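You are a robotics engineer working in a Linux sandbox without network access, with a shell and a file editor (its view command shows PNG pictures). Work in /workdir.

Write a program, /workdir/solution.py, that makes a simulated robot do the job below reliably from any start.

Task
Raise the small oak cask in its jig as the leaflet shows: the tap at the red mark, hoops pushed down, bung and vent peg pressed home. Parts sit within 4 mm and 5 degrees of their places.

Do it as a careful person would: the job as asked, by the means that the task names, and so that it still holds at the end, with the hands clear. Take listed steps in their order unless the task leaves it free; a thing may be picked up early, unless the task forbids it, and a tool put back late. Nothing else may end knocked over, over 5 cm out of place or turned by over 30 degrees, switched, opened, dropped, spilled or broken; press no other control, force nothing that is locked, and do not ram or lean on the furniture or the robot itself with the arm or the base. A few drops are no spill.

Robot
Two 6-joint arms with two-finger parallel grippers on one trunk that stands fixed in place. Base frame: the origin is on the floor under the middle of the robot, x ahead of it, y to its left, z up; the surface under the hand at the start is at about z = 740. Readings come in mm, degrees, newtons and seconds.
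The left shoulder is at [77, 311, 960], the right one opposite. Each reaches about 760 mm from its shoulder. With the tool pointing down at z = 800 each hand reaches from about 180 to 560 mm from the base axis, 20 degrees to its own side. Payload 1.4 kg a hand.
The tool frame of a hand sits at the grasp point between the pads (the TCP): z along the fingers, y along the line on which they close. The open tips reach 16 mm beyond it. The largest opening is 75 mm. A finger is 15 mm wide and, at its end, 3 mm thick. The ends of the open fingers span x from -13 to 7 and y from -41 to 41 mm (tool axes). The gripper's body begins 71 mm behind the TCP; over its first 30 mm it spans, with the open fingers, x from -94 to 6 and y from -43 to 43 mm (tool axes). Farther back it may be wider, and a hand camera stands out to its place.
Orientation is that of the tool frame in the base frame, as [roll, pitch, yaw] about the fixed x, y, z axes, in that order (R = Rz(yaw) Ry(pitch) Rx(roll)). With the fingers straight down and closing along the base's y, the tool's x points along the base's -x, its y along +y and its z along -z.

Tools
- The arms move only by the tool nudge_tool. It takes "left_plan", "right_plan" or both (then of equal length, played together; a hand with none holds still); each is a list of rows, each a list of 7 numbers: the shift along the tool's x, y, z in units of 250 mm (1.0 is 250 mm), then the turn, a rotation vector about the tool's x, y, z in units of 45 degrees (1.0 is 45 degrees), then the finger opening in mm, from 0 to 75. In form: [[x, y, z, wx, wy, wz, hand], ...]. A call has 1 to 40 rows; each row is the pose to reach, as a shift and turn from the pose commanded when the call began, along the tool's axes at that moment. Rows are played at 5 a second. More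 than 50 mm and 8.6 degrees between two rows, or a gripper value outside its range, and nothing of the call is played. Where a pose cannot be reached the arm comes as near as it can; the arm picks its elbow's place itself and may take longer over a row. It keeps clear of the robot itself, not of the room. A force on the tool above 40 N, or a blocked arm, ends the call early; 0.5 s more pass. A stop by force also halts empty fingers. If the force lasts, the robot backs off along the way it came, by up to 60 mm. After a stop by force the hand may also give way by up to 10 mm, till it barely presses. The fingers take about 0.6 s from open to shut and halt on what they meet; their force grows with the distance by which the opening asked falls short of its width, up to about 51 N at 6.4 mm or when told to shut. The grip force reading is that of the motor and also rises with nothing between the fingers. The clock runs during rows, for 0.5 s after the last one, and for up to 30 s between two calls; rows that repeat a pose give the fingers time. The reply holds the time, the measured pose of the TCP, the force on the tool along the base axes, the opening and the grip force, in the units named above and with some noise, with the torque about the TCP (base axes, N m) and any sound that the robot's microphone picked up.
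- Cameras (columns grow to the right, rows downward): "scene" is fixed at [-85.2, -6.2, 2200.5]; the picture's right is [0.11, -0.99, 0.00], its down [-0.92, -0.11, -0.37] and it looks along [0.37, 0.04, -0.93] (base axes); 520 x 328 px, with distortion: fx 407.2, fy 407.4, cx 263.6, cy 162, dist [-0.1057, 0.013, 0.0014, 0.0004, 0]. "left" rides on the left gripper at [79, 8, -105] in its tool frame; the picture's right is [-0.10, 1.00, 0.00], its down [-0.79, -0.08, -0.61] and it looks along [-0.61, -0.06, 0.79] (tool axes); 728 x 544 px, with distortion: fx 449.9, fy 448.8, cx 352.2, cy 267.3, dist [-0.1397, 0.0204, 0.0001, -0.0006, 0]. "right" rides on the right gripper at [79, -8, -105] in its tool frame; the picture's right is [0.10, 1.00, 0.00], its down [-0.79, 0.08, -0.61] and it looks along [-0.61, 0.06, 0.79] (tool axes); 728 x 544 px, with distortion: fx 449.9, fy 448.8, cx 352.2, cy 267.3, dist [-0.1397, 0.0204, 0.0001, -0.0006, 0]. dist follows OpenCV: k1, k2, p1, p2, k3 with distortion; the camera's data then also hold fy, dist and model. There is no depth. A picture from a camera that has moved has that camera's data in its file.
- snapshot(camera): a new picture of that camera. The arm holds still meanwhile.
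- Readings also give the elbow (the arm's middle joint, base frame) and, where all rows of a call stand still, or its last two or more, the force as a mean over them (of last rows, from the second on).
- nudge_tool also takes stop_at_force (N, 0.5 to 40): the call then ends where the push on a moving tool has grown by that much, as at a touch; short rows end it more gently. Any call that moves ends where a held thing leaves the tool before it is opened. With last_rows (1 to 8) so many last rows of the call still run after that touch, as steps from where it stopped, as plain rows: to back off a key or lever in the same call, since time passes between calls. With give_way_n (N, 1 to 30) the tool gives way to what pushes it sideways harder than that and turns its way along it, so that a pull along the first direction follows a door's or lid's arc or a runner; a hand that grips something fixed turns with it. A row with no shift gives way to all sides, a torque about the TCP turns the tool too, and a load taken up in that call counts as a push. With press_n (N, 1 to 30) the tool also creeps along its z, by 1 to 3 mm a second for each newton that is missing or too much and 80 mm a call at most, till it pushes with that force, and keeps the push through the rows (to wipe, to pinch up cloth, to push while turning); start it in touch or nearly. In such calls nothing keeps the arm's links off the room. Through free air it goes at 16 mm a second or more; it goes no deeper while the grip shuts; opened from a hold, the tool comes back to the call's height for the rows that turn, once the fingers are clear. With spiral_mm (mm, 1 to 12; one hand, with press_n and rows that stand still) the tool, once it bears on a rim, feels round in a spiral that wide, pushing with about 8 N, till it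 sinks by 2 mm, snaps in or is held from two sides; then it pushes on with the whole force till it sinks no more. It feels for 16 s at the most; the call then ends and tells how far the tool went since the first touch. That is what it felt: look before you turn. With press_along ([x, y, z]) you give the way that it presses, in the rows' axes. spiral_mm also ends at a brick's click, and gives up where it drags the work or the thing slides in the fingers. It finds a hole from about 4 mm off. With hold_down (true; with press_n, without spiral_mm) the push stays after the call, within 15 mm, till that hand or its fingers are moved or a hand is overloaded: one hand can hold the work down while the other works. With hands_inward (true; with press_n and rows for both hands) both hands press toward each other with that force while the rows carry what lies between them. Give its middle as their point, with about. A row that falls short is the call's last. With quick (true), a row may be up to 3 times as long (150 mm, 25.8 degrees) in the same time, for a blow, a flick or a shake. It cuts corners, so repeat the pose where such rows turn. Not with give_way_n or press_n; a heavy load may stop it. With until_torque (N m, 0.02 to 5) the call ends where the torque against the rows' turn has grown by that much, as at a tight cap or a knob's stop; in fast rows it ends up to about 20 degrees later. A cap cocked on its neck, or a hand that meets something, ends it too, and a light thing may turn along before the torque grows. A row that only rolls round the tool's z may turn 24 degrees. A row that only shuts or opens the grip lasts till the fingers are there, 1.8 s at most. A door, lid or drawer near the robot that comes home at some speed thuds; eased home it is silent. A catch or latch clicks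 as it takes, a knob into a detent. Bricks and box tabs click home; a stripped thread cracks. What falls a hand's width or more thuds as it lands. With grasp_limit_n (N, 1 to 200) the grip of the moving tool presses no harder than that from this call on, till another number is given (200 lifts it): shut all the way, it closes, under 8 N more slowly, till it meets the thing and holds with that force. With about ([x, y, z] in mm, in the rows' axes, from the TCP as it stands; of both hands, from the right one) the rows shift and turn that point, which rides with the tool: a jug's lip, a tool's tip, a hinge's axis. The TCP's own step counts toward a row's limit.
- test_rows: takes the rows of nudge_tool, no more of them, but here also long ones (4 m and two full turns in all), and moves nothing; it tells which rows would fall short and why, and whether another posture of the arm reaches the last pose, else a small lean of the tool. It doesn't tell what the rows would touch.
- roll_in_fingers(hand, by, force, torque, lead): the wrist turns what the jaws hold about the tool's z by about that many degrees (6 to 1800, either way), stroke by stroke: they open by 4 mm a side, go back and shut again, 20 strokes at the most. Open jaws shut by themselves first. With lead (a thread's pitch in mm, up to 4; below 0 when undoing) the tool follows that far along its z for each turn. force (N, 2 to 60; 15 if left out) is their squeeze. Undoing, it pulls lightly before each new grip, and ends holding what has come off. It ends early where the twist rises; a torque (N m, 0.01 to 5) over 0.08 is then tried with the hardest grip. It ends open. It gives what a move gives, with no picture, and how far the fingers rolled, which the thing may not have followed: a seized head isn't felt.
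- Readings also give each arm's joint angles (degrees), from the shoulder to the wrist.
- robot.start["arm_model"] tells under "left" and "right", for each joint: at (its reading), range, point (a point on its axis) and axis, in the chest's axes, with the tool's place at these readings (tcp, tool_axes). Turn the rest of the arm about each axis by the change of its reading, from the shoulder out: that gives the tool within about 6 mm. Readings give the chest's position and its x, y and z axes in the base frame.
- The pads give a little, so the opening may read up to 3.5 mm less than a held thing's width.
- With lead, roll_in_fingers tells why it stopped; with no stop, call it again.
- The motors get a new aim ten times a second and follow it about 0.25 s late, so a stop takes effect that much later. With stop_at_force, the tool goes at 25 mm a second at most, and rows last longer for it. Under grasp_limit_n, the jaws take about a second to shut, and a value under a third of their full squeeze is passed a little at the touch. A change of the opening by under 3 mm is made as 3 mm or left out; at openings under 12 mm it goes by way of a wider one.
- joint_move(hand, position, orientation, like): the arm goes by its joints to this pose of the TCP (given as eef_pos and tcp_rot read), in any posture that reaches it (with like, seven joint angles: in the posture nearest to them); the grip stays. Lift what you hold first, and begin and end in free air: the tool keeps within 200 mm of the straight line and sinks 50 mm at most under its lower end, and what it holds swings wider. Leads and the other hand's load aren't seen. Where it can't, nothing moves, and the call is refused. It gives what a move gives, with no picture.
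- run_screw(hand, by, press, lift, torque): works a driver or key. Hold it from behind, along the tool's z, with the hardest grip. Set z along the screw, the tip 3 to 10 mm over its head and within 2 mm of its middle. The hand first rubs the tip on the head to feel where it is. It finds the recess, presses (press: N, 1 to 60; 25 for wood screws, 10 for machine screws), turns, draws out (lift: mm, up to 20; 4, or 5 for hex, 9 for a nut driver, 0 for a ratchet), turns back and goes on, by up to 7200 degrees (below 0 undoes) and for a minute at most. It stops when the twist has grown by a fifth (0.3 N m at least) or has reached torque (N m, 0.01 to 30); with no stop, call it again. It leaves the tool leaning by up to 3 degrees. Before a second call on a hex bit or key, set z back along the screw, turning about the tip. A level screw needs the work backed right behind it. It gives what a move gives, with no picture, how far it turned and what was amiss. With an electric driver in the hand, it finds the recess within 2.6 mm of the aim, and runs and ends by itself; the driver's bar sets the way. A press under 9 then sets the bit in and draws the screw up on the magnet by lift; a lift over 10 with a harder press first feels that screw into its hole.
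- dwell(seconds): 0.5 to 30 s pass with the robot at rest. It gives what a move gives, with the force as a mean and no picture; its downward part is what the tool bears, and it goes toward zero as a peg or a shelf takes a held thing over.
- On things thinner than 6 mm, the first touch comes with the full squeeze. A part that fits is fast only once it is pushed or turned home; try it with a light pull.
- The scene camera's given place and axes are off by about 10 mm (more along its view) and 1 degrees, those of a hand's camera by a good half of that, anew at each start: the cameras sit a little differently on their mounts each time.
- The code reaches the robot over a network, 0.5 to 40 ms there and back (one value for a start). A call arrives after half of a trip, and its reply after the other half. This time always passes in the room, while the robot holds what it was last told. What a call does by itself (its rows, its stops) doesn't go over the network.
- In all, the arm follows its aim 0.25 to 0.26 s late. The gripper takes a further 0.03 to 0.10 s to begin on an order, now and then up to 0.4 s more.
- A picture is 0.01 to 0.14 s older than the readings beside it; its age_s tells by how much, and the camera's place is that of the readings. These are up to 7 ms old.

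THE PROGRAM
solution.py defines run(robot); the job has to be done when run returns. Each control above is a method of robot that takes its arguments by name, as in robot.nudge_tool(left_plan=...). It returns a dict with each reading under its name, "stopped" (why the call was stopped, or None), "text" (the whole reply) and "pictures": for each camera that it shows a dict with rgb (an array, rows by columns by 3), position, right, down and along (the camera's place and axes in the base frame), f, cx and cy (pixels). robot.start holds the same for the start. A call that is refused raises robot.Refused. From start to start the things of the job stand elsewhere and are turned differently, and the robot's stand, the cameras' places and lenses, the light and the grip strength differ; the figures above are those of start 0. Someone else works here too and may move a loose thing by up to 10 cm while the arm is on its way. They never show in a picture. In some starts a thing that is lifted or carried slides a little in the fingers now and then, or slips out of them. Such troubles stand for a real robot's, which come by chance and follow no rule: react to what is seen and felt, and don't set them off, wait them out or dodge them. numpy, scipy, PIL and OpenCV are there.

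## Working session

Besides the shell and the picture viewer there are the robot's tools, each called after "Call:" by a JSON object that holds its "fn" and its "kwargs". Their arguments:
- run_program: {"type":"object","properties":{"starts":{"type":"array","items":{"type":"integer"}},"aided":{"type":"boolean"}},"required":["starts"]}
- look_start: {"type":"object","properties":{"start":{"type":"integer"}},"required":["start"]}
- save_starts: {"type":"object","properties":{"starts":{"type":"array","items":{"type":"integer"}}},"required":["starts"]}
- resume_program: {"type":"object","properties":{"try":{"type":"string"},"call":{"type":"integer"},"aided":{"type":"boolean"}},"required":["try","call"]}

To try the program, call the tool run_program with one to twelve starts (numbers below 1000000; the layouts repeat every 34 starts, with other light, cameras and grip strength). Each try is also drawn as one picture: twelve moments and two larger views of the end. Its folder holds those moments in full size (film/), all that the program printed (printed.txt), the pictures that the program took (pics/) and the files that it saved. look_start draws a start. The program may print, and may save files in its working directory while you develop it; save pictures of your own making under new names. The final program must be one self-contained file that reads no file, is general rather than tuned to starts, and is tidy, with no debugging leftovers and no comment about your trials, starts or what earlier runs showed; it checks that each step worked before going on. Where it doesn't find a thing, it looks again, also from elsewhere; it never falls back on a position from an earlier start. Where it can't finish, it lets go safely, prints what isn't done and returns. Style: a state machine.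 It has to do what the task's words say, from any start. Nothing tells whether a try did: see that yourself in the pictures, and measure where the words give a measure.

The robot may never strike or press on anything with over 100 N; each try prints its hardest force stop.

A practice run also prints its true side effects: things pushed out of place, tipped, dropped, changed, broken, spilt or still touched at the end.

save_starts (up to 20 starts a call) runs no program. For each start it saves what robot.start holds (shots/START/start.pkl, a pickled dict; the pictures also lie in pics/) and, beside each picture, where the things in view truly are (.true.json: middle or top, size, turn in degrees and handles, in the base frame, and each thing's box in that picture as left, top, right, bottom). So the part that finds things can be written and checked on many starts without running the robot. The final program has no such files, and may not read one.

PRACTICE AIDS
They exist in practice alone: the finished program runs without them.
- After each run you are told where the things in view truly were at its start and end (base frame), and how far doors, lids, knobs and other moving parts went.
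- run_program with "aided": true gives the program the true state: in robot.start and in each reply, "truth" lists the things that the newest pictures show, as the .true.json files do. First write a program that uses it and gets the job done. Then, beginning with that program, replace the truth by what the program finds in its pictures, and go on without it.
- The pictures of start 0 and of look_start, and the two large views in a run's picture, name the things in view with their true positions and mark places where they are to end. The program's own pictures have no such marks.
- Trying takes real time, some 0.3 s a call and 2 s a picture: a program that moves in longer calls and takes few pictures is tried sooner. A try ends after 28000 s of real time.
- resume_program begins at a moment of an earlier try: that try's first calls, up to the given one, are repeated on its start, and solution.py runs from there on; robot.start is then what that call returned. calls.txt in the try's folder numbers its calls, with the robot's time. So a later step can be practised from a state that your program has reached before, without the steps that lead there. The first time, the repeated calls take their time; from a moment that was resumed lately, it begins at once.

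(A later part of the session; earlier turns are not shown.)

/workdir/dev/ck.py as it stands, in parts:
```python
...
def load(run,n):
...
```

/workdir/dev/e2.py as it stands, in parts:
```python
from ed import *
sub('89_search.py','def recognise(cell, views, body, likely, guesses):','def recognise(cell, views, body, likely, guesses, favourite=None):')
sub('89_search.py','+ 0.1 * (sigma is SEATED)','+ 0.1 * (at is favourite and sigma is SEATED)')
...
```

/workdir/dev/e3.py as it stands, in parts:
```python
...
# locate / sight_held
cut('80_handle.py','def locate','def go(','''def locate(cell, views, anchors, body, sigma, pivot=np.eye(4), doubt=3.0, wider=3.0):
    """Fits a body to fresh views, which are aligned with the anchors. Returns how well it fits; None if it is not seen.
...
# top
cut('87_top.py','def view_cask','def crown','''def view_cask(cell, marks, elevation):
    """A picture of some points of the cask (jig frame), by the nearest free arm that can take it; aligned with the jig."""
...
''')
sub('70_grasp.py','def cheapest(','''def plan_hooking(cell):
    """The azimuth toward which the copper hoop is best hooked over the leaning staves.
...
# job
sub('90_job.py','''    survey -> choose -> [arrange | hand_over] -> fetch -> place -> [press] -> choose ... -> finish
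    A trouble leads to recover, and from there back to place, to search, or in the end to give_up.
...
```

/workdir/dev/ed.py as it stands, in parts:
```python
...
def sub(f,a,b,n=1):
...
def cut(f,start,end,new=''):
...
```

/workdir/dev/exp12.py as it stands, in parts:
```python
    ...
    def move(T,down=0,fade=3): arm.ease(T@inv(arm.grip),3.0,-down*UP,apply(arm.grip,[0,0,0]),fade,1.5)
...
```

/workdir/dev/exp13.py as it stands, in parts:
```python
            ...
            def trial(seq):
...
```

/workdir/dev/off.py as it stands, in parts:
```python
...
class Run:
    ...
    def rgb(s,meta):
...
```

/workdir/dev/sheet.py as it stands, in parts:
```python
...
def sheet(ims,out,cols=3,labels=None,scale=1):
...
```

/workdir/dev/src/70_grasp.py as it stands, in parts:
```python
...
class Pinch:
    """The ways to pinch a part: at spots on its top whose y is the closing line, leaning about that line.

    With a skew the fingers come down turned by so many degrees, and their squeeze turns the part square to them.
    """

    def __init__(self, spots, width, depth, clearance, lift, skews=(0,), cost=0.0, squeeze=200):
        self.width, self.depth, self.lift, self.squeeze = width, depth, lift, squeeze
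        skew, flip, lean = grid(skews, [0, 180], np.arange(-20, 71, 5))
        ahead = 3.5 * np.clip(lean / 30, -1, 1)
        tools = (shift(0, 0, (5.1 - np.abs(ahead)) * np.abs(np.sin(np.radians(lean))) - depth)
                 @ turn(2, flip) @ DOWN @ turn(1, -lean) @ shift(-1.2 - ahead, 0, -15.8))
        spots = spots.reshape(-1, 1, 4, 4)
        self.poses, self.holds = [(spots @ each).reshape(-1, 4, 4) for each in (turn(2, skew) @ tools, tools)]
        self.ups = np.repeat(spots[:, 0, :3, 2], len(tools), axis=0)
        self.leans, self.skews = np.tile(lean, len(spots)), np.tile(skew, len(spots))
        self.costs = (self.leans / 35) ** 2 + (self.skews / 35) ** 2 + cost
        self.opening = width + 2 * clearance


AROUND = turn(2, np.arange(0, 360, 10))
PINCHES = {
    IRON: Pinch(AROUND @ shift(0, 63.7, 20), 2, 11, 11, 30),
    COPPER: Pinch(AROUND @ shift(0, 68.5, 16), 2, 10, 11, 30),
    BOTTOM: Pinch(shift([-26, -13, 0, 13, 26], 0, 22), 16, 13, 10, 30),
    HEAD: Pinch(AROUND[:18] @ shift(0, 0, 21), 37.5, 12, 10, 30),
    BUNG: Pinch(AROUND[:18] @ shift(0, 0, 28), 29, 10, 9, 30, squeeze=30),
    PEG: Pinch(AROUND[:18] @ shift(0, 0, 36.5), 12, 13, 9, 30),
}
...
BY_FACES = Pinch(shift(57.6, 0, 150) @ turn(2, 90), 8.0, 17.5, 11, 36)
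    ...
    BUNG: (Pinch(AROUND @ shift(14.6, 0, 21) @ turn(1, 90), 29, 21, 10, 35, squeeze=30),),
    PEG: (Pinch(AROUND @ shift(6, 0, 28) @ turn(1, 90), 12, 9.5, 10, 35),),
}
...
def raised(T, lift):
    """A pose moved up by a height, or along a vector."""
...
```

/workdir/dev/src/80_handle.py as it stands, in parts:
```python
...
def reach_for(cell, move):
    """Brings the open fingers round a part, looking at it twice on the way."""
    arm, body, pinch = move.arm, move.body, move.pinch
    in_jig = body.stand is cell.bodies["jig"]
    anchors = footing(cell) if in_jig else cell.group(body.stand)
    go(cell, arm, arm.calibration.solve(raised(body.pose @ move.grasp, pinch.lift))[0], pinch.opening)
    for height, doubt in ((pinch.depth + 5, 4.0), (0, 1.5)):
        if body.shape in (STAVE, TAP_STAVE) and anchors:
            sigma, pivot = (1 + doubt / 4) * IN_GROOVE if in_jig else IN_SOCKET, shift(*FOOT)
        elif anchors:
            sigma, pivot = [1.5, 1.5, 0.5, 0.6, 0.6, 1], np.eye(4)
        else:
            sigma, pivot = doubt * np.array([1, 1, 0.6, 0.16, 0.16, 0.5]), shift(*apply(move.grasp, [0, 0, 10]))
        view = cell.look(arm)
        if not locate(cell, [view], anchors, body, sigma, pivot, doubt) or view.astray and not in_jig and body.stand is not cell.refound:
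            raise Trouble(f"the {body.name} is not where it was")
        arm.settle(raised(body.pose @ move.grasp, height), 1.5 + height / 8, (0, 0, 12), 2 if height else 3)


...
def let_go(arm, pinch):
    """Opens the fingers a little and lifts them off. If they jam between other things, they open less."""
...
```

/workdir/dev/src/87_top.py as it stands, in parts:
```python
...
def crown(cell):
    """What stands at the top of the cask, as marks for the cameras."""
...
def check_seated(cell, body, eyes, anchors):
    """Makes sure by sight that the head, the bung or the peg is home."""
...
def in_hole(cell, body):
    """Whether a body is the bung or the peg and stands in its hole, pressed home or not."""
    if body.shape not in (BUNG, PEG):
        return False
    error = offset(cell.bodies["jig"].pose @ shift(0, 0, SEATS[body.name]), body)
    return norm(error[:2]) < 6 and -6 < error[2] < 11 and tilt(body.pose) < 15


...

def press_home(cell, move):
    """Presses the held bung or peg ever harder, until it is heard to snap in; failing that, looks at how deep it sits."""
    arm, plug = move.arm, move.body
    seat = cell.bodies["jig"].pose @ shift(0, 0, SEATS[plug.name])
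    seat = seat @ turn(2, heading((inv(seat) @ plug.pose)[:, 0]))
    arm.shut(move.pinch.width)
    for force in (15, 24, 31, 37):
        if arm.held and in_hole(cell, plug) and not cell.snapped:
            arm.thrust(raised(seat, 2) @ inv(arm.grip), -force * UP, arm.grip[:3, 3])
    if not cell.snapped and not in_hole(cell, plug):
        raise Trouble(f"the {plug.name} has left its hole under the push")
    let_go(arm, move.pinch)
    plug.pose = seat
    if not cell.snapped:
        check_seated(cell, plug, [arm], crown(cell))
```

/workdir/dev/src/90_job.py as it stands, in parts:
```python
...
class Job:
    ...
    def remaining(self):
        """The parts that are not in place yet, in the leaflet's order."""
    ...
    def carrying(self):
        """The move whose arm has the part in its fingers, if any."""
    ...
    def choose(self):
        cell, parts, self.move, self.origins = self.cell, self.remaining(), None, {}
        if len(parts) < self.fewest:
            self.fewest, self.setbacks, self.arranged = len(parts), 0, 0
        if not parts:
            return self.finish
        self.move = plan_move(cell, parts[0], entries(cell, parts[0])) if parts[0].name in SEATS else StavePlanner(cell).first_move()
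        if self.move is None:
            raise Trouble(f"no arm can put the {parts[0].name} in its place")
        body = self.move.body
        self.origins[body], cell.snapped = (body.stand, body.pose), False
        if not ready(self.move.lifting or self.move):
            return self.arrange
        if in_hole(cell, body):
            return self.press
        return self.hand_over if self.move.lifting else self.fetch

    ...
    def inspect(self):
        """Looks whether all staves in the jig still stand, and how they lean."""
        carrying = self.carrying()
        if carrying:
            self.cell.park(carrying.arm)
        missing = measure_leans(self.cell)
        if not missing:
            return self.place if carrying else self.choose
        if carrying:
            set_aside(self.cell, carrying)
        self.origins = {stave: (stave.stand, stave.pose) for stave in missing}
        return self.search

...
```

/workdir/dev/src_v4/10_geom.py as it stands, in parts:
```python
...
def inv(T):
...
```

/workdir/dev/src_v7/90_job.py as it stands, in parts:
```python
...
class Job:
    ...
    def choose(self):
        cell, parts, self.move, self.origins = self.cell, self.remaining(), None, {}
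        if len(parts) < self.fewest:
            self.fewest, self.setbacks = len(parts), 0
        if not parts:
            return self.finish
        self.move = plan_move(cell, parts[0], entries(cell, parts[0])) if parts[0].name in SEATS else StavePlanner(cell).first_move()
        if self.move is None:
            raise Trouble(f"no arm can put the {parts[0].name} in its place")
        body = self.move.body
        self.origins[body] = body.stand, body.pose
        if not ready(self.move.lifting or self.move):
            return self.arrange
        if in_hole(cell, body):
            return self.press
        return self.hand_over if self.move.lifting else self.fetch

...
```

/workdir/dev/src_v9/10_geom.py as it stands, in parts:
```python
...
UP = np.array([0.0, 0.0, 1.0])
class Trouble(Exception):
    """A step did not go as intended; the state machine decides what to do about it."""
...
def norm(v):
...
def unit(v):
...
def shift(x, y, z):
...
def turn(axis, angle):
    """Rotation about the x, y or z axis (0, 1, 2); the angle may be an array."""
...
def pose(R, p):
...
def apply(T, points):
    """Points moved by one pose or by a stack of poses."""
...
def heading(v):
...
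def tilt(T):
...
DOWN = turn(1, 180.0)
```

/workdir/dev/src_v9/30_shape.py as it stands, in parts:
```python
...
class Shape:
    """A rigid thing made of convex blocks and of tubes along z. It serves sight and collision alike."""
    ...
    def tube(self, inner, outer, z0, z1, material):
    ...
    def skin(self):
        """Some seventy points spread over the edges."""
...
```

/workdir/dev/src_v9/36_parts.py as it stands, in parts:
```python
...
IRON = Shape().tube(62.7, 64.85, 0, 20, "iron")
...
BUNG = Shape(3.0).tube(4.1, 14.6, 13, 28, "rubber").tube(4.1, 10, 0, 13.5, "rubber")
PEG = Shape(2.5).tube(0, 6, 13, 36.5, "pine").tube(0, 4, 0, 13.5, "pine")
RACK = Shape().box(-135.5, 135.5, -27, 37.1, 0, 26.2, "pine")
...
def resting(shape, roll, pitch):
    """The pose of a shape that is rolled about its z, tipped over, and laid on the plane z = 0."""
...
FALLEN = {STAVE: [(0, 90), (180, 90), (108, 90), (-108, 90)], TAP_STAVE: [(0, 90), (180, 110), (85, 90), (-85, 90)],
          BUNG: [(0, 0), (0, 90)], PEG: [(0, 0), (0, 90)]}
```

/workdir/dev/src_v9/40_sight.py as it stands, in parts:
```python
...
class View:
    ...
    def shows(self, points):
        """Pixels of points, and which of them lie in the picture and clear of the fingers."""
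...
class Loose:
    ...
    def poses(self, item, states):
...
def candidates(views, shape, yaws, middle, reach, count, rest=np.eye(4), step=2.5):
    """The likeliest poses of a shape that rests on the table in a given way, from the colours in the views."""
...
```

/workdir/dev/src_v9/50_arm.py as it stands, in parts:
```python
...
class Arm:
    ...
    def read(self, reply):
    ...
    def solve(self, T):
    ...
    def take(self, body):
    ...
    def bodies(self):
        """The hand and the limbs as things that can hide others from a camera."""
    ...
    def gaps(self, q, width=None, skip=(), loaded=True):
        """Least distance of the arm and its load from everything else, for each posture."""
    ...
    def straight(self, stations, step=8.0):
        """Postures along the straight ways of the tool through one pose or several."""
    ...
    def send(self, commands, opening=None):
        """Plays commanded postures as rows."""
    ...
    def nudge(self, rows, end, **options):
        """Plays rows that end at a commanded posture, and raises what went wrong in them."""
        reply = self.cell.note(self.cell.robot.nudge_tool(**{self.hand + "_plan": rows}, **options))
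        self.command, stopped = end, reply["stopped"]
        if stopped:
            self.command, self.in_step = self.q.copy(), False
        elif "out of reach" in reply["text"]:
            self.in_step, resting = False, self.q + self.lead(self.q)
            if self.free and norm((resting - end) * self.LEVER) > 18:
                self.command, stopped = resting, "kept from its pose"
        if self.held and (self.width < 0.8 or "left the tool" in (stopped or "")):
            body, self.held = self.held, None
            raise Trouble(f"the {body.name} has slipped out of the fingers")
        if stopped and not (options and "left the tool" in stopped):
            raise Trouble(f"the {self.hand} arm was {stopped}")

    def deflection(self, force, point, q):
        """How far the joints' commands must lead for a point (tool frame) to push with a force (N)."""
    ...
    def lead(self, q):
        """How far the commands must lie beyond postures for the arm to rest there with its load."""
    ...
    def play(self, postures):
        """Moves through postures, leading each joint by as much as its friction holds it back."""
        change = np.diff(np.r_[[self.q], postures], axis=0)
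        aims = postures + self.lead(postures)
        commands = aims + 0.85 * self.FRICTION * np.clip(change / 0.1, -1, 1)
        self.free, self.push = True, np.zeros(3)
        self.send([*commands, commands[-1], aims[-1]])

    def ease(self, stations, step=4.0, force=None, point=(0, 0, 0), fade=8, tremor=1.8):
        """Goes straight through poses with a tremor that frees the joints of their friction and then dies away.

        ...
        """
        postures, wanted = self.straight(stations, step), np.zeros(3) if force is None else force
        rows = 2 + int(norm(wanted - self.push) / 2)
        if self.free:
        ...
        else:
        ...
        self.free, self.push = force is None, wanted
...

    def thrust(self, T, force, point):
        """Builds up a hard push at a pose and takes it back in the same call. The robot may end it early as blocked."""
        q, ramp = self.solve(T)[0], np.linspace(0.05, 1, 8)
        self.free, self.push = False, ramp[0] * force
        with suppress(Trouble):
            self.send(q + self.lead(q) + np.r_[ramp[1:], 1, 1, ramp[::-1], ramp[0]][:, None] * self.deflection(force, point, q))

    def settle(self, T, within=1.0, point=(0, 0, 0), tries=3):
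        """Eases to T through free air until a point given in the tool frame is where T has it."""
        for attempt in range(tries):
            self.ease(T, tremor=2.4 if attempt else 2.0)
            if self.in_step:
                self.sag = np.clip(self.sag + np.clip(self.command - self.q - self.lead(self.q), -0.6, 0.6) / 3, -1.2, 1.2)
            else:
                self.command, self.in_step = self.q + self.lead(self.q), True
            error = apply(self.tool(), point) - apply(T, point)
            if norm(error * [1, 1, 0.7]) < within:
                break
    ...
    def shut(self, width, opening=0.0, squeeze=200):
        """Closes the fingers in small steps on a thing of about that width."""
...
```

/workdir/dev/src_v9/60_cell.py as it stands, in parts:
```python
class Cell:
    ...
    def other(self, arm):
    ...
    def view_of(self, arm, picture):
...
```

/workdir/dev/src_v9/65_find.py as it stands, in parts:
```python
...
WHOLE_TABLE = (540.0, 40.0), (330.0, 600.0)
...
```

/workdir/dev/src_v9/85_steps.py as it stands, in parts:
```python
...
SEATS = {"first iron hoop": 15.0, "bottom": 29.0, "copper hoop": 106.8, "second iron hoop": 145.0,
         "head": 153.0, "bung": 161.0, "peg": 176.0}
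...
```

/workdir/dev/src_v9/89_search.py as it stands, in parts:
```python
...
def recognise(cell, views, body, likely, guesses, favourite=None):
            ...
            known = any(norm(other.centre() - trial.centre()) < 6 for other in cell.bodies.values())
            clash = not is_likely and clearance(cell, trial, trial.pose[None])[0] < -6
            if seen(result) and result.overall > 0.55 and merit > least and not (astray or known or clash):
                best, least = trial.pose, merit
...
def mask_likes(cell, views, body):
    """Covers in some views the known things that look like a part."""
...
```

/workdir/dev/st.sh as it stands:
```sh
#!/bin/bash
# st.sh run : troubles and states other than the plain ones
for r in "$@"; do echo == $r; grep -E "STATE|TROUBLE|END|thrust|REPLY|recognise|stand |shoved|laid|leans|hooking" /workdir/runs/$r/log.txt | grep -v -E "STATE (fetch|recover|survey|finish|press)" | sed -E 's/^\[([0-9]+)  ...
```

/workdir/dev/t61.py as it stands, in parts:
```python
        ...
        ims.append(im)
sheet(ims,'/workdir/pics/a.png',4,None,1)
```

```bash
cd /workdir/dev; time python t62.py "[(6.7,36.8,3.2,3),(6.7,36.8,3.0,3),(6.7,36.8,2.8,3),(6.7,36.8,3.0,2),(6.7,36.8,3.0,1),(6.7,36.8,3.0,2,12.3),(6.7,36.8,3.0,2,13.7),(6.6,37,3.0,2)]" | cut -c1-90; cat src/85_steps.py src/65_find.py
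```

```text
24
(6.7, 36.8, 3.2, 3, 13) tray 0.728 held 0.852 [ 0.16 -0.12 -0.15] [0.8  0.87 0.89 0.88 0.8
(6.7, 36.8, 3.0, 3, 13) tray 0.728 held 0.855 [ 0.16 -0.12 -0.15] [0.83 0.88 0.9  0.88 0.8
(6.7, 36.8, 2.8, 3, 13) tray 0.728 held 0.847 [ 0.16 -0.12 -0.15] [0.84 0.88 0.9  0.86 0.8
(6.7, 36.8, 3.0, 2, 13) tray 0.728 held 0.862 [ 0.16 -0.12 -0.15] [0.79 0.92 0.91 0.91 0.8
(6.7, 36.8, 3.0, 1, 13) tray 0.728 held 0.847 [ 0.16 -0.12 -0.15] [0.75 0.88 0.89 0.9  0.8
(6.7, 36.8, 3.0, 2, 12.3) tray 0.724 held 0.866 [ 0.81 -0.   -0.21] [0.82 0.91 0.91 0.91 0
(6.7, 36.8, 3.0, 2, 13.7) tray 0.696 held 0.847 [-0.66 -0.41 -0.07] [0.86 0.9  0.9  0.87 0
(6.6, 37, 3.0, 2, 13) tray 0.743 held 0.864 [ 0.02 -0.13 -0.21] [0.8  0.92 0.92 0.91 0.88 


# ---------------------------------------------------------------- putting parts in place

RIM = 165.0
SEATS = {"first iron hoop": 15.0, "bottom": 29.0, "copper hoop": 106.8, "second iron hoop": 145.0,
         "head": 153.0, "bung": 161.0, "peg": 176.0}
ENTRIES = {**SEATS, "copper hoop": RIM, "second iron hoop": RIM, "head": RIM, "bung": 174.0, "peg": 189.0}


def entries(cell, body):
    """The poses in which a part other than a stave may meet the jig or the cask."""
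    return cell.bodies["jig"].pose @ shift(0, 0, ENTRIES[body.name]) @ (turn(2, [90, -90]) if body.shape is BOTTOM else AROUND)


def is_home(cell, body):
    """Whether a part is where it belongs in the end."""
    if body.name not in SEATS:
        foot = norm(apply(cell.bodies["jig"].pose @ SLOTS, [FOOT])[:, 0] - apply(body.pose, FOOT))
        return foot.min() < 3.5 and tilt(body.pose) < 7
    errors = untwist(inv(raised(entries(cell, body), SEATS[body.name] - ENTRIES[body.name])) @ body.pose)
    error = errors[np.abs(errors[:, 5]).argmin()]
    return norm(error[:3]) < 3.5 and (norm(error[3:]) < 4.5 or body.shape is not BOTTOM and tilt(body.pose) < 6)


def lay_in_jig(cell, move):
    """Sets the held hoop or bottom down in the jig."""
    arm, body, anchors = move.arm, move.body, footing(cell)
    if body.shape is BOTTOM:
        sight_held(cell, arm, [arm], [], 2.5)
    target = bring(cell, move, entries(cell, body))
    for _ in range(3):
        for height, doubt in ((17, 2.5), (12, 1.0)):
            sight_held(cell, arm, [arm], anchors, doubt)
            steer(arm, raised(target, height), within=height / 12)
        bear(arm, raised(target, -1), -2.5 * UP, fade=6, tremor=1.8)
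        if offset(target, body)[2] < 3:
            break
        arm.ease(raised(arm.tool(), 17))
    let_go(arm, move.pinch)
    body.pose = target
    if not locate(cell, [cell.look(arm)], anchors, body, [1, 1, 0.3, 0.3, 0.3, 1.5 * (body.shape is BOTTOM)]) or not is_home(cell, body):
        raise Trouble(f"the {body.name} is not seen to lie as it should")
    body.pose = target @ twist(untwist(inv(target) @ body.pose) * [1, 1, 0, 0, 0, 1] * (body.shape is BOTTOM))


def feel_for_groove(arm, seat, tip, free_side):
    """Puts the held stave's foot on the hoop, slides it inward until it drops, and lets it down along the hoop.

    The touch on the hoop tells the seat's height better than sight does. Returns the foot's offset and the seat as felt.
    """
    def foot():
        return offset(seat, arm.held, FOOT)

    def push(x, y, z, outward, down, fade=2):
        bear(arm, seat @ shift(x, y * free_side, z) @ tip, [outward, 0, -down], FOOT, fade)

    push(6, 0, 19, 0, 1.2)
    touch = foot()[2]
    if abs(touch - 20.7) > 2 and touch > 11:
        push(6, 0, touch - 3, 0, 1.2)
        if foot()[2] > touch - 1.5:
            seat = raised(seat, foot()[2] - 20.5)
    for side, inward, down in ((0, 0.5, 1.6), (1.5, 0.9, 1.6), (1.5, 0.3, 3), (3.5, 1.4, 1.6), (3, 0.3, 3), (-2, 1.4, 2), (-1.5, 0.3, 4)):
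        if foot()[2] > 17.5 and foot()[0] > -8:
            push(0, side, 19.5, -inward, down)
    for side, outward, down in ((0, 0.1, 1), (1.5, 0.6, 2.5), (-1.5, -0.3, 4), (0, 0, 7)):
        before = np.inf
        while (down == 1 or foot()[2] > 2.8) and foot()[0] < 3.5 + 20 * (down == 1) and foot()[2] < min(18.5, before - 1.5):
            before = foot()[2]
            push(0.3, side, max(before - 4, 0), outward, down, 1)
    return foot(), seat


def stand_in_slot(cell, move):
    """Sets the held stave in its slot, while the other arm watches. Returns whether it is clearly seen to stand there."""
    arm, other, stave, jig, anchors = move.arm, cell.other(move.arm), move.body, cell.bodies["jig"], footing(cell)
    seat, way = jig.pose @ SLOTS[move.slot], way_in(cell, move.slot)
    stations = seat @ shift(*np.array([way * [1.5, 1.5, 1], way, [6, 0, 27], [0, 0, 0]]).T)
    planned, room = arm.calibration.solve(stations @ within_reach(arm, stations[1:], FOOT) @ inv(arm.grip))
    first = 0 if room[0] > 8 and arm.gaps(planned[:1], skip=[other])[0] > 6 else 1
    go(cell, arm, planned[first])
    marks = np.r_[apply(stave.pose, [(62, y, z) for y in (-17, 17) for z in (0, 5, 60, 135)]),
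                  apply(seat, [(66, y, 22) for y in (-25, 0, 25)]), apply(jig.pose, ring(100, 14, 4, 45))]
    eyes = [other] * watch(cell, other, marks, [stave], planned[first:], 1.5 * arm.tool()[:3, 1]) + [arm]
    sight_held(cell, arm, eyes, anchors, 1.3)
    aim = seat
    for attempt in range(5):
        tip = within_reach(arm, stations[2:], FOOT)
        for x in (15, 6, 6, 6) if way[0] > 12 and attempt == 0 else (6, 6, 6):
            steer(arm, aim @ shift(x, 0, 27) @ tip, FOOT, 1.8, 2)
            sight_held(cell, arm, eyes if attempt else eyes[:1], anchors, 0.6)
            if (np.abs(offset(aim, stave, FOOT)[:2] - [6, 0]) < [3, 2]).all():
                break
        foot, felt = feel_for_groove(arm, aim, tip, (np.sign(way[1]) or 1) * (-1) ** (attempt // 2))
        if foot[2] < 3.5:
            break
        arm.ease(np.array([raised(stave.pose, 29 - foot[2]), felt @ shift(8, 0, 29) @ tip]) @ inv(arm.grip), fade=0)
        outside, inside = foot[2] < 11 and foot[0] > 2, foot[2] > 17 and foot[0] < 3
        aim = aim @ shift(5 * int(inside) - 6 * int(outside), 0, 0)
    else:
        arm.ease(stations[1] @ tip @ inv(arm.grip), fade=0)
        raise Trouble(f"the {stave.name} has not gone into the groove")
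    if abs(foot[1]) > 1.5:
        bear(arm, felt @ shift(0, -0.5 * foot[1], foot[2]) @ tip, [0, 0, -0.9], FOOT, 4)
    let_go(arm, move.pinch)
    stave.pose = seat
    return seen(locate(cell, [cell.look(eyes[0])], anchors, stave, STANDING, shift(*FOOT)))


# ---------------------------------------------------------------- finding things

WHOLE_TABLE = (540.0, 40.0), (330.0, 600.0)


def refine(cell, views, body, sigma, riders=(), pivot=np.eye(4)):
    """Fits a body, with all that rides on it, to the three views that show it best. Returns how well it fits."""
    group = [body, *riders]
    points = apply(body.pose, body.shape.skin())

    def scene(view):
        return [other for other in cell.scene(view) if other not in group] + group

    def merit(view, shown):
        return -shown / norm(view.pose[:3, 3] - body.pose[:3, 3])

    views = sorted(views, key=lambda view: merit(view, view.shows(points)[1].mean()))[:6]
    if len(views) > 3:
        views = sorted(views, key=lambda view: merit(view, expect(view, body, scene(view)).firm.sum()))[:3]
    loose = Loose(body, sigma, pivot, riders)
    cameras = [Loose(view, [1.5, 1.5, 1.5, 0.3, 0.3, 0.3]) for view in views] if len(views) > 1 else []
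    results = fit(views, group, scene, [loose, *cameras], [loose])
    for camera in cameras:
        camera.set(np.zeros(6))
    result = results[body]
    result.riders = [results[rider].share for rider in riders]
    return result


def seen(result, least=0.62):
    return result is not None and result.share > least and result.count > 10


def vacant(cell, body, skip=()):
    """Whether a body is clear of all that is known."""
    points = apply(body.pose, 0.8 * body.shape.skin() * [1, 1, 0.5] + body.shape.middle * [0.2, 0.2, 0.5])
    return all(other.shape.distance(apply(inv(other.pose), points), np.zeros(len(points))).min() > -4
               and norm(other.pose[:3, 3] - body.pose[:3, 3]) > 15
               for other in cell.bodies.values() if other is not body and other not in skip)


def find_rack(cell, views, name, region=WHOLE_TABLE):
    """Adds a rack that is not known yet, and the staves that stand in it."""
    for at, _ in candidates(views, RACK, np.arange(-180, 0, 4), *region, 12, step=4.0):
        if not vacant(cell, Body(name, RACK, at)):
            continue
        trials = []
        for flip in (0, 180):
            rack = Body(name, RACK, at @ shift(*RACK.middle[:2], 0) @ turn(2, flip) @ shift(*-RACK.middle[:2], 0))
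            staves = [Body(f"{name} stave {k}", STAVE, rack.pose @ socket, rack) for k, socket in enumerate(SOCKETS)]
            result = refine(cell, views, rack, [6, 6, 0.3, 0.08, 0.08, 2.5], staves)
            trials.append((result.share + np.mean(result.riders), result, rack, staves))
        _, result, rack, staves = max(trials, key=lambda trial: trial[0])
        if seen(result) and np.median(result.riders) > 0.4 and vacant(cell, rack):
            cell.bodies.update({body.name: body for body in (rack, *staves)})
            return True
    return False


def find_tap(cell, views):
    """Marks the stave that shows brass on its round face."""
    def brass(stave):
        spots = apply(stave.pose, np.stack(grid([74, 82], [-3, 3], [40, 46]), -1))
        facing = [view for view in views if apply(inv(stave.pose), view.pose[:3, 3])[0] > 90]
        shown = [(view, *view.shows(spots)) for view in facing]
        return np.mean([view.chance([KIND["brass"]], pixels[None]).mean() for view, pixels, ok in shown if ok.all()] or [0])

    stave = max(cell.staves(), key=brass, default=None)
    if stave is None or brass(stave) < 0.25:
        return False
    stave.shape = TAP_STAVE
    return True


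def find_flat(cell, views, name, shape, region=WHOLE_TABLE):
    """Adds a hoop or a lid that lies on the table, or moves it to where it lies now."""
    with cell.without(cell.bodies.get(name)):
        for at, _ in candidates(views, shape, [0], *region, 6):
            trial = Body(name, shape, at)
            if vacant(cell, trial) and identify(cell, views, trial):
                break
        else:
            return False
    cell.bodies.setdefault(name, trial).pose = trial.pose
    return True


def identify(cell, views, body):
    """Fits a flat part near its supposed pose. The two lids differ only in their inner edges."""
    result = refine(cell, views, body, [6, 6, 0.5, 0.3, 0.3, 12 * (body.shape is BOTTOM)])
    if body.shape is BOTTOM and seen(result):
        turned = [Body(body.name, BOTTOM, body.pose @ turn(2, 36 * k)) for k in range(5)]
        fits = [(refine(cell, views, each, [0.7, 0.7, 0.3, 0.2, 0.2, 1]), each.pose) for each in turned]
        result, body.pose = max(fits, key=lambda pair: pair[0].faint)
    return seen(result) and (result.faint > 0.62 or body.shape not in (BOTTOM, HEAD))


def find_tray(cell, views, region=WHOLE_TABLE):
    """Adds the tray with the bung and the vent peg in it."""
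    for spot, _ in candidates(views, BUNG, [0], *region, 3, shift(0, 0, TRAY_SEATS["bung"][2, 3])):
        for at, _ in candidates(views, TRAY, np.arange(-180, 0, 10), spot[:2, 3], (45, 45), 2):
            yaw = heading(at[:, 0]) + 180 * (apply(inv(at), spot[:3, 3])[0] > 0)
            tray = Body("tray", TRAY, spot @ turn(2, yaw) @ inv(TRAY_SEATS["bung"]))
            riders = [Body(name, shape, tray.pose @ TRAY_SEATS[name], tray) for name, shape in (("bung", BUNG), ("peg", PEG))]
            result = refine(cell, views, tray, [4, 4, 0.5, 0.3, 0.3, 10], riders)
            if seen(result) and result.riders[0] > 0.5:
                cell.bodies.update({body.name: body for body in (tray, *riders)})
                return True
    return False


def find_leaflet(cell, views):
    """Puts the leaflet's fence at the near edge of the wide white patch beyond the jig."""
    x, y = np.arange(cell.bodies["jig"].pose[0, 3] + 110, 1000, 4), np.arange(-450, 650, 10)
    white = ndimage.binary_opening(mosaic(views, x, y, 0, [KIND["unknown"]])[0][0] > 0.4, np.ones((3, 8)))
    wide = np.flatnonzero(white.sum(1) > 18)
    if len(wide):
        span = y[white[wide[0]:wide[0] + 5].any(0)]
        cell.leaflet.shape = Shape().box(0, 200, span[0] - 15, span[-1] + 15, -20, 330, "unknown", False)
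        cell.leaflet.pose = on_table(x[wide[0]] - 6, 0) @ turn(1, 12)
real	0m34.890s
user	0m34.975s
sys	0m0.272s
```

```bash
cd /workdir/dev; cat ck.py ed.py; cat src/67_survey.py; sed -n 75,144p src/20_kin.py; ls ../runs/052_start85/pics | tail -4; cat ../runs/052_start85/pics/$(ls ../runs/052_start85/pics | grep json | tail -1)
```

```text
from off import *
import io
def load(run,n):
    G={k:v for k,v in vars(sys.modules['core']).items()}
    class U(pickle.Unpickler):
        def persistent_load(s,k): return SimpleNamespace(start=None) if k=='ROBOT' else list(PINCHES.values())[int(k[3:])] if k[:3]=='PIN' and k[3:].isdigit() else list(LYING_PINCHES.values())[int(k[3:])][0] if k[:3]=='LIE' else G['Job' if k=='Job2' else k]
        def find_class(s,m,n): return G['Job' if n=='Job2' else n] if m=='<run_path>' else super().find_class(m,n)
    return U(io.BytesIO(pickle.load(open(f'/workdir/runs/{run}/ckpt_{n:04d}.pkl','rb'))[2])).load()
import re
def sub(f,a,b,n=1):
    s=open('/workdir/dev/src/'+f).read(); assert s.count(a)>=1,(f,a)
    if n: assert s.count(a)==n,(f,a,s.count(a))
    open('/workdir/dev/src/'+f,'w').write(s.replace(a,b))
def cut(f,start,end,new=''):
    s=open('/workdir/dev/src/'+f).read(); i=s.index(start); j=s.index(end,i+1) if end else len(s)
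    open('/workdir/dev/src/'+f,'w').write(s[:i]+new+s[j:])
def app(f,t): open('/workdir/dev/src/'+f,'a').write(t)


FLAT_PARTS = {"first iron hoop": IRON, "second iron hoop": IRON, "copper hoop": COPPER, "bottom": BOTTOM, "head": HEAD}
SWEEPS = [{"left": [(430, 400), (660, 420), (660, 120), (500, 90)], "right": [(440, -380), (660, -250), (400, -130), (600, -30)]},
          {"left": [(350, 250), (550, 520), (750, 450), (700, 250), (720, 30)],
           "right": [(330, 0), (350, -300), (520, -470), (720, -330), (700, -100)]}]


def look_down(cell, arm, spot, distance=(300, 420)):
    """A picture of a spot on the table from as steeply above as the arm can get; None if it cannot."""
    target = np.r_[spot[:2], TABLE + 10]
    arm.local = np.eye(4)
    options = cell.viewpoints(arm, target, distance, (35, 88))
    options = options[arm.gaps(options) > 20] if len(options) else options
    if not len(options):
        return None
    steep = unit((arm.tool(options) @ arm.calibration.mount())[:, :3, 3] - target)[:, 2]
    clear = cell.visible(arm, options, target + ring(35, 0, 6), []).mean(1)
    try:
        arm.travel(options[np.argmax(steep + clear - np.abs(options[:, 4:]).sum(1) / 300)], 75)
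    except NoWay:
        return None
    return cell.look(arm)


def find_all(cell, views):
    """Adds what is not known yet, and returns the names of what is still missing."""
    cell.renew(views)
    missing = [name for name in ("first rack", "second rack") if name not in cell.bodies and not find_rack(cell, views, name)]
    if not any(stave.shape is TAP_STAVE for stave in cell.staves()) and not find_tap(cell, views):
        missing.append("tap stave")
    missing += [name for name, shape in FLAT_PARTS.items() if name not in cell.bodies and not find_flat(cell, views, name, shape)]
    if "tray" not in cell.bodies and not find_tray(cell, views):
        missing.append("tray")
    return missing


def survey(cell):
    """Sweeps the table with both hand cameras, calibrates the arms on the jig and finds all parts."""
    views = [cell.view_of(arm, cell.robot.start["pictures"][arm.hand]) for arm in cell.arms.values()]
    for view in views:
        cell.sight_fingers(view)
        cell.arms[view.hand].calibration.update(np.eye(4), np.zeros(3))
    for arm in sorted(cell.arms.values(), key=lambda arm: -arm.tool()[2, 3]):
        cell.park(arm)
    missing = ["jig"]
    for sweep in SWEEPS:
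        for arm in cell.arms.values():
            views += filter(None, (look_down(cell, arm, spot) for spot in sweep[arm.hand]))
            if "jig" not in cell.bodies:
                at = next((at for at in map(cell.sight_jig, views[:-5:-1]) if at is not None), None)
                if at is not None:
                    cell.add("jig", JIG, at)
            if "jig" in cell.bodies and len(arm.calibration.sightings) < 4:
                views += cell.calibrate(arm, (280, 380), 6 if cell.jig_free else 4)
                cell.jig_free = False
            cell.park(arm)
        missing = find_all(cell, views) if "jig" in cell.bodies else missing
        if not missing:
            find_leaflet(cell, views)
            first, second = cell.bodies["first iron hoop"], cell.bodies["second iron hoop"]
            if norm(first.centre() - cell.bodies["jig"].centre()) > norm(second.centre() - cell.bodies["jig"].centre()):
                first.pose, second.pose = second.pose, first.pose
            return
    raise Trouble("not found: " + ", ".join(missing))


class Calibration:
    """Where the tool and its camera truly are for given readings.

    The unknowns are joint offsets, the camera's mount, the arm's base and the sag of four joints
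    under the weight of the hand. They are found from sightings of the fingers and of the jig.
    """

    MOST_PITCH = 95.0
    MEAN = np.r_[np.zeros(18), 0.0, 0.0, 0.45, 0.3]
    SIGMA = np.r_[1, 1.5, 1.5, 1.5, 1.5, 2, 3.3, 3.3, 6.5, 0.33, 0.33, 0.33, 6, 6, 6, 1.2, 1.2, 1.2, 0.25, 0.25, 0.4, 0.4]

    def __init__(self, kinematics, hand):
        self.kinematics, self.nominal = kinematics, nominal_mount(hand)
        self.values, self.sightings, self.mounts = self.MEAN.copy(), [], []
        self.covariance = np.diag(self.SIGMA ** 2)

    def mount(self, values=None):
        return self.nominal @ twist((self.values if values is None else values)[..., 6:12])

    def _base(self, values):
        return shift(*self.kinematics.base) @ twist(values[..., 12:18]) @ shift(*-self.kinematics.base)

    def _bend(self, q, values):
        T, points, axes = self.kinematics.forward(q)
        mass = T[..., :3, :3] @ [-40.0, 0.0, -120.0] + T[..., :3, 3]
        torque = -0.011 * np.cross(axes, mass[..., None, :] - points)[..., 2]
        zero = 0 * values[..., :1]
        return values[..., :6] + torque * np.concatenate([zero, values[..., 18:], zero], -1)

    def tool(self, q, values=None):
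        values = self.values if values is None else values
        return self._base(values) @ self.kinematics.tool(q + self._bend(q, values))

    def solve(self, T):
        """Readings at which the tool is at T, and how many degrees they keep from the nearest limit."""
        true, room = self.kinematics.solve(inv(self._base(self.values)) @ T)
        q = true - self._bend(true - self._bend(true, self.values), self.values)
        return q, np.min([self.kinematics.room(q), room + 4, q[..., 2] - 12, self.MOST_PITCH - q[..., 3]], 0)

    def doubt(self, q):
        """One sigma of the camera's pose at q, in the camera's frame."""
        trials = self.values + np.linalg.cholesky(self.covariance).T
        return np.sqrt((untwist(inv(self.tool(q) @ self.mount()) @ self.tool(q, trials) @ self.mount(trials)) ** 2).sum(0))

    def update(self, jig, jig_sigma):
        """Refits the unknowns, with the jig free to move on the table by jig_sigma; returns the jig's pose."""
        sigma = np.r_[self.SIGMA, jig_sigma]
        state = np.r_[(self.values - self.MEAN) / self.SIGMA, 0, 0, 0]
        for _ in range(6):
            trials = (state + np.r_[np.zeros((1, 25)), 1e-4 * np.eye(25)]) * sigma
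            values = trials[:, :22] + self.MEAN
            jigs = jig @ shift(trials[:, 22], trials[:, 23], 0) @ turn(2, trials[:, 24])
            errors = [(untwist(inv(seen) @ self.mount(values)), weight) for seen, weight in self.mounts]
            errors += [(untwist(inv(jigs @ seen) @ self.tool(q, values) @ self.mount(values)), weight)
                       for q, seen, weight in self.sightings]
            errors = [error @ weight for error, weight in errors]
            errors = np.hstack([np.zeros((26, 0))] + [error / (1 + (error[0] ** 2).sum() / 20) ** 0.5 for error in errors])
            J = (errors[1:] - errors[0]).T * 1e4
            covariance = inv(J.T @ J + np.eye(25))
            state = state - covariance @ (J.T @ errors[0] + state)
        self.values = self.MEAN + state[:22] * self.SIGMA
        self.covariance = covariance[:22, :22] * np.outer(self.SIGMA, self.SIGMA)
        x, y, yaw = state[22:] * jig_sigma
        return jig @ shift(x, y, 0) @ turn(2, yaw)


def weight_of(covariance, floor):
    return np.linalg.cholesky(inv(covariance + np.diag(np.square(floor))))
996_right.json
996_right.png
999_right.json
999_right.png
{"position": [292.8, -411.7, 1068.2], "right": [-0.2613, 0.9652, -0.0117], "down": [0.739, 0.2079, 0.6408], "along": [0.621, 0.1587, -0.7676], "f": 449.9, "cx": 352.2, "cy": 267.3, "fy": 448.8, "dist": [-0.1397, 0.0204, 0.0001, -0.0006, 0], "model": "radial", "age_s": 0.018}
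```

```bash
cd /workdir/dev; cp -r src src_v10; cat > e1.py <<'E'
from ed import *
sub('36_parts.py','PEG = Shape(2.5).tube(0, 6, 13, 36.5, "pine").tube(0, 4, 0, 13.5, "pine")','PEG = Shape(2.5).tube(0, 6.7, 12.8, 36.8, "pine").tube(0, 3, 2, 13.3, "pine")')
sub('85_steps.py','"peg": 189.0}','"peg": 188.0}')
sub('70_grasp.py','''    With a skew the fingers come down turned by so many degrees, and their squeeze turns the part square to them.
''','''    With a skew the fingers come down turned by so many degrees, and their squeeze turns the part square to them.
    Leaning fingers reach past a thin round part, so that their tips do not squeeze it away.
''')
sub('70_grasp.py','cost=0.0, squeeze=200):','cost=0.0, squeeze=200, past=0.0):')
sub('70_grasp.py','''        ahead = 3.5 * np.clip(lean / 30, -1, 1)
        tools = (shift(0, 0, (5.1 - np.abs(ahead)) * np.abs(np.sin(np.radians(lean))) - depth)
                 @ turn(2, flip) @ DOWN @ turn(1, -lean) @ shift(-1.2 - ahead, 0, -15.8))
''','''        ahead, slant = 3.5 * np.clip(lean / 30, -1, 1), np.sin(np.radians(lean))
        tools = (turn(2, flip) @ DOWN @ shift(-past * slant, 0, depth - (5.1 - np.abs(ahead)) * np.abs(slant))
                 @ turn(1, -lean) @ shift(-1.2 - ahead, 0, -15.8))
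''')
sub('70_grasp.py','PEG: Pinch(AROUND[:18] @ shift(0, 0, 36.5), 12, 13, 9, 30),','PEG: Pinch(AROUND[:18] @ shift(0, 0, 36.8), 13.4, 14.5, 9, 30, past=3),')
sub('70_grasp.py','PEG: (Pinch(AROUND @ shift(6, 0, 28) @ turn(1, 90), 12, 9.5, 10, 35),),','PEG: (Pinch(AROUND @ shift(6.7, 0, 28) @ turn(1, 90), 13.4, 10.5, 10, 35),),')
sub('80_handle.py','sigma, pivot = [1.5, 1.5, 0.5, 0.6, 0.6, 1], np.eye(4)','sigma, pivot = [1, 1, 0.5, 0.6, 0.6, 1], np.eye(4)')
sub('50_arm.py','''        if stopped and not (options and "left the tool" in stopped):
            raise Trouble(f"the {self.hand} arm was {stopped}")
''','''        if stopped and "left the tool" not in stopped:
            raise Trouble(f"the {self.hand} arm was {stopped}")

    def catch_up(self):
        """After a stop or a row that fell short, the command is known only from where the free arm rests."""
        if self.free and not self.in_step:
            self.command = self.q + self.lead(self.q)
''')
sub('50_arm.py','''        change = np.diff(np.r_[[self.q], postures], axis=0)
''','''        self.catch_up()
        change = np.diff(np.r_[[self.q], postures], axis=0)
''')
sub('50_arm.py','''        postures, wanted = self.straight(stations, step), np''','''        self.catch_up()
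        postures, wanted = self.straight(stations, step), np''')
cut('50_arm.py','    def thrust(','    def settle(','''    def thrust(self, T, force, point):
        """Builds up a hard push at a pose and takes it back in the same call.

        The robot may end it early as blocked; some newtons of the push then stay in the command.
        """
        q = self.solve(T)[0]
        self.free, self.push = False, 0.05 * force
        try:
            self.send(q + self.lead(q) + np.c_[[1, 1, 1, 1, 0.05, 0.05]] * self.deflection(force, point, q))
        except Trouble:
            self.command = self.q + self.lead(self.q) + self.deflection(3 * unit(force), point, self.q)

''')
sub('50_arm.py','''            else:
                self.command, self.in_step = self.q + self.lead(self.q), True
''','''            self.catch_up()
            self.in_step = True
''')
sub('87_top.py','return norm(error[:2]) < 6 and -6 < error[2] < 11 and tilt(body.pose) < 15','return norm(error[:2]) < 12 and -9 < error[2] < 10.5 and tilt(body.pose) < 18')
cut('87_top.py','def press_home(',None,'''def press_home(cell, move):
    """Presses the held bung or peg ever harder, until it is heard to snap in; failing that, looks at how deep it sits."""
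    arm, plug, jig = move.arm, move.body, cell.bodies["jig"]
    seat = jig.pose @ shift(0, 0, SEATS[plug.name]) @ turn(2, heading((inv(jig.pose) @ plug.pose)[:, 0]))
    arm.shut(move.pinch.width)
    for force in (15, 24, 31, 40):
        if arm.held and in_hole(cell, plug) and not cell.snapped:
            arm.thrust(raised(seat, 2) @ inv(arm.grip), -force * UP, arm.grip[:3, 3])
    if not cell.snapped and not in_hole(cell, plug):
        raise Trouble(f"the {plug.name} has left its hole under the push")
    arm.take(None)
    plug.pose, plug.stand = seat, jig if cell.snapped else None
    let_go(arm, move.pinch)
    if not cell.snapped:
        check_seated(cell, plug, [arm], crown(cell))
''')
sub('90_job.py','''        carrying = self.carrying()
        if carrying is None:
            return self.search
''','''        carrying = self.carrying()
        if carrying is None:
            return self.choose if self.cell.snapped and self.move.body.stand else self.search
''')
sub('89_search.py','trial.pose[None])[0] < -6','trial.pose[None])[0] < -min(6, body.shape.half.max() / 7)')
E
python e1.py; cat > t63.py <<'E'
from core import *
p=PINCHES[PEG]
for l in (-20,0,30,55):
    k=np.flatnonzero(p.leans==l)[0]; print(l,apply(p.poses[k],[(6.3,0,15.8),(-3.9,0,15.8),(6.4,0,5)]).round(1).tolist())
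print(PINCHES[IRON].poses[:60].sum(),BY_FACES.poses.sum())
E
python t63.py; sed -i 's#/src/\*#/src/*#' core.py; python - <<'E'
import re
s=open('/workdir/dev/core.py').read().replace('/dev/src/','/dev/src_v10/'); exec(s); print(PINCHES[IRON].poses[:60].sum(),BY_FACES.poses.sum())
E
cd ..; dev/lg.sh 052_start89 985 1060 'CKPT| fit#' 170 | grep -n -i -B6 -A3 "slipped" | tail -30
```

```text
-20 [[-8.0, 0.0, 25.8], [1.6, 0.0, 22.3], [-4.4, 0.0, 36.0]]
0 [[-5.1, 0.0, 22.3], [5.1, 0.0, 22.3], [-5.2, 0.0, 33.1]]
30 [[0.1, 0.0, 22.3], [8.9, 0.0, 27.4], [-5.4, 0.0, 31.6]]
55 [[1.5, 0.0, 22.3], [7.4, 0.0, 30.7], [-7.4, 0.0, 28.4]]
4935.898580654949 7808.53548905655
4935.898580654949 7808.53548905655
```

```bash
cd /workdir/dev; cat > e2.py <<'E'
from ed import *
sub('90_job.py','''        cell, parts, self.move, self.origins = self.cell, self.remaining(), None, {}
''','''        cell, parts = self.cell, self.remaining()
        self.move, self.origins, cell.snapped = None, {}, False
''')
sub('90_job.py','''        self.origins[body], cell.snapped = (body.stand, body.pose), False
''','''        self.origins[body] = body.stand, body.pose
''')
E
python e2.py; cd ..; dev/st.sh 052_start89 | grep -A32 "thrust -24" | cut -c1-200; grep -n "peg" runs/052_start89/log.txt | grep -E "picked|reached|STATE" | head
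```

```text
831 thrust -24.00 (([-2.5, -1.8, 162.4]), ([0.7, 0.6]), 20.4) True [-1.2 -1.6 -1.7]
847 REPLY nudge_tool stopped in row 29 (right hand): the held thing left the tool; the commanded pose is now the measured one ['heard: thud, thud, thud']
847 TROUBLE place 1 Trouble('the peg has slipped out of the fingers')
849 REPLY nudge_tool None ['heard: thud']
849 STATE search
850 REPLY nudge_tool None ['heard: thud']
862 stand tray [441.9 -342.2] 18.90
862 recognise False 3 18 [464.7 -334.5 765.4] tilt 0.30 z [0. -0. 1.] x [0.9 0.3 -0.] None
884 stand tray [442.8 -342.] 18.87
884 recognise False 9 18 [465.6 -334.3 765.4] tilt 0.30 z [0. -0. 1.] x [0.9 0.3 -0.] None
942 stand tray [441.9 -344.1] 19.22
942 recognise True 27 18 [564.5 92.3 1012.7] tilt 10.73 z [-0.2 0.1 1.] x [0.8 0.6 0.1] None
948 recognise False 29 6 [564.5 92.3 1012.7] tilt 10.73 z [-0.2 0.1 1.] x [0.8 0.6 0.1] None
948 TROUBLE search 2 Trouble('the peg cannot be found')
948 STATE search
961 stand tray [442.8 -343.2] 19.09
961 recognise False 3 18 [463.5 -334. 765.4] tilt 0.30 z [0. -0. 1.] x [0.9 0.3 -0.] None
983 stand tray [443.2 -342.8] 19.10
983 recognise False 9 18 [463.9 -333.6 765.4] tilt 0.30 z [0. -0. 1.] x [0.9 0.3 -0.] None
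1041 stand tray [442.4 -343.5] 19.29
1041 recognise True 27 18 [563.4 91. 1012.9] tilt 8.45 z [-0.1 0. 1.] x [0.8 0.6 0.1] None
1047 recognise False 29 6 [563.4 91. 1012.9] tilt 8.45 z [-0.1 0. 1.] x [0.8 0.6 0.1] None
1047 TROUBLE search 3 Trouble('the peg cannot be found')
1047 STATE search
1060 stand tray [442.7 -343.2] 19.19
1060 recognise False 3 18 [462.9 -334.6 765.4] tilt 0.30 z [0. -0. 1.] x [0.9 0.3 -0.] None
1082 stand tray [442.9 -343.1] 19.19
1082 recognise False 9 18 [463. -334.5 765.4] tilt 0.30 z [0. -0. 1.] x [0.9 0.3 -0.] None
1140 stand tray [440.5 -344.6] 19.19
1140 recognise True 27 18 [569.7 90.4 1011.8] tilt 2.59 z [-0. -0. 1.] x [0.8 0.6 0.] None
1146 recognise False 29 6 [569.7 90.4 1011.8] tilt 2.59 z [-0. -0. 1.] x [0.8 0.6 0.] None
1146 TROUBLE search 4 Trouble('the peg cannot be found')
1146 STATE search
696:[836 1755s 126s] STATE fetch peg right pinch  lean 55 from None slot None
703:[843 1772s 126s]   reached peg right lean 55 skew 0 err [-0.3  0.3 -0.3]
705:[846 1777s 126s]   picked peg right w 12.30 q [-19.   18.8 124.3 -10.2 -38.6 -31.1]
```

```bash
cd /workdir/dev; cat > e3.py <<'E'
from ed import *
sub('89_search.py','''            clash = not is_likely''','''            afloat = cell.gaps(apply(trial.pose, body.shape.skin()), 0.0) > 8
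            clash = not is_likely''')
sub('89_search.py','not (astray or known or clash)','not (astray or known or afloat or clash)')
E
python e3.py; cat >> ck.py <<'E'
def views_of(run,cell,a,b):
    r=Run(run); out=[]
    for n,f in zip(r.snaps,r.files):
        if a<=n<=b:
            m=json.load(open(f[:-3]+'json')); hand=f[:-4].split('_')[-1]; arm=cell.arms[hand]
            C=pose(Rotation.from_matrix(np.array([m['right'],m['down'],m['along']]).T).as_matrix(),m['position'])
            arm.q=arm.kinematics.solve(C@inv(arm.calibration.nominal))[0]; arm.local=np.eye(4); arm.width=75; arm.held=None
            o=cell.other(arm); o.q=np.r_[18.0*(1 if o.hand=='left' else -1),o.FOLDED]; o.local=np.eye(4)
            v=cell.view_of(arm,dict(m,rgb=cv2.imread(f)[:,:,::-1].copy())); v.n=n; out.append(v)
    return out
E
cat > t64.py <<'E'
from ck import *
job=load('052_start85',1074); cell=job.cell; peg=cell.bodies['peg']
V=views_of('052_start85',cell,1075,1168); print(len(V))
tp=np.array([449+10,-109+5,747.])
ims=[]
for v in V:
    p,ok=v.shows(tp[None])
    if ok[0]:
        c=p[0].astype(int); x0,y0=max(c[0]-60,0),max(c[1]-60,0); im=np.zeros((120,120,3),np.uint8); cr=v.rgb[y0:y0+120,x0:x0+120,::-1]; im[:cr.shape[0],:cr.shape[1]]=cr
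        im=np.ascontiguousarray(cv2.resize(im,None,fx=2,fy=2)); cv2.putText(im,str(v.n),(3,14),0,0.5,(0,255,255)); ims.append(im)
sheet(ims,'/workdir/pics/a.png',6,None,1)
mask_likes(cell,V,peg)
for reg in (WHOLE_TABLE,(tp,(60,60))):
  for way in FALLEN[PEG]:
    print(way,[(at[:2,3].round(),round(float(s),2)) for at,s in candidates(V,PEG,range(0,180,6) if way[1] else [0],reg[0][:2],reg[1],6,resting(PEG,*way))])
E
python t64.py
```

```text
27
(0, 0) [(array([510., 135.]), 0.81), (array([550., 105.]), 0.72), (array([562., 192.]), 0.68), (array([510., 148.]), 0.65), (array([560., 112.]), 0.65), (array([ 475., -302.]), 0.6)]
(0, 90) [(array([500., 155.]), 0.73), (array([577., 110.]), 0.66), (array([526., 110.]), 0.65), (array([510., 169.]), 0.64), (array([539., 201.]), 0.6), (array([542., 138.]), 0.56)]
(0, 0) [(array([ 404., -159.]), 0.69), (array([404., -52.]), 0.69), (array([ 442., -159.]), 0.66), (array([442., -52.]), 0.62), (array([404., -64.]), 0.59), (array([ 404., -146.]), 0.59)]
(0, 90) [(array([ 404., -130.]), 0.67), (array([404., -42.]), 0.63), (array([ 461., -159.]), 0.57), (array([ 404., -117.]), 0.55), (array([ 452., -128.]), 0.54), (array([404., -55.]), 0.53)]
```

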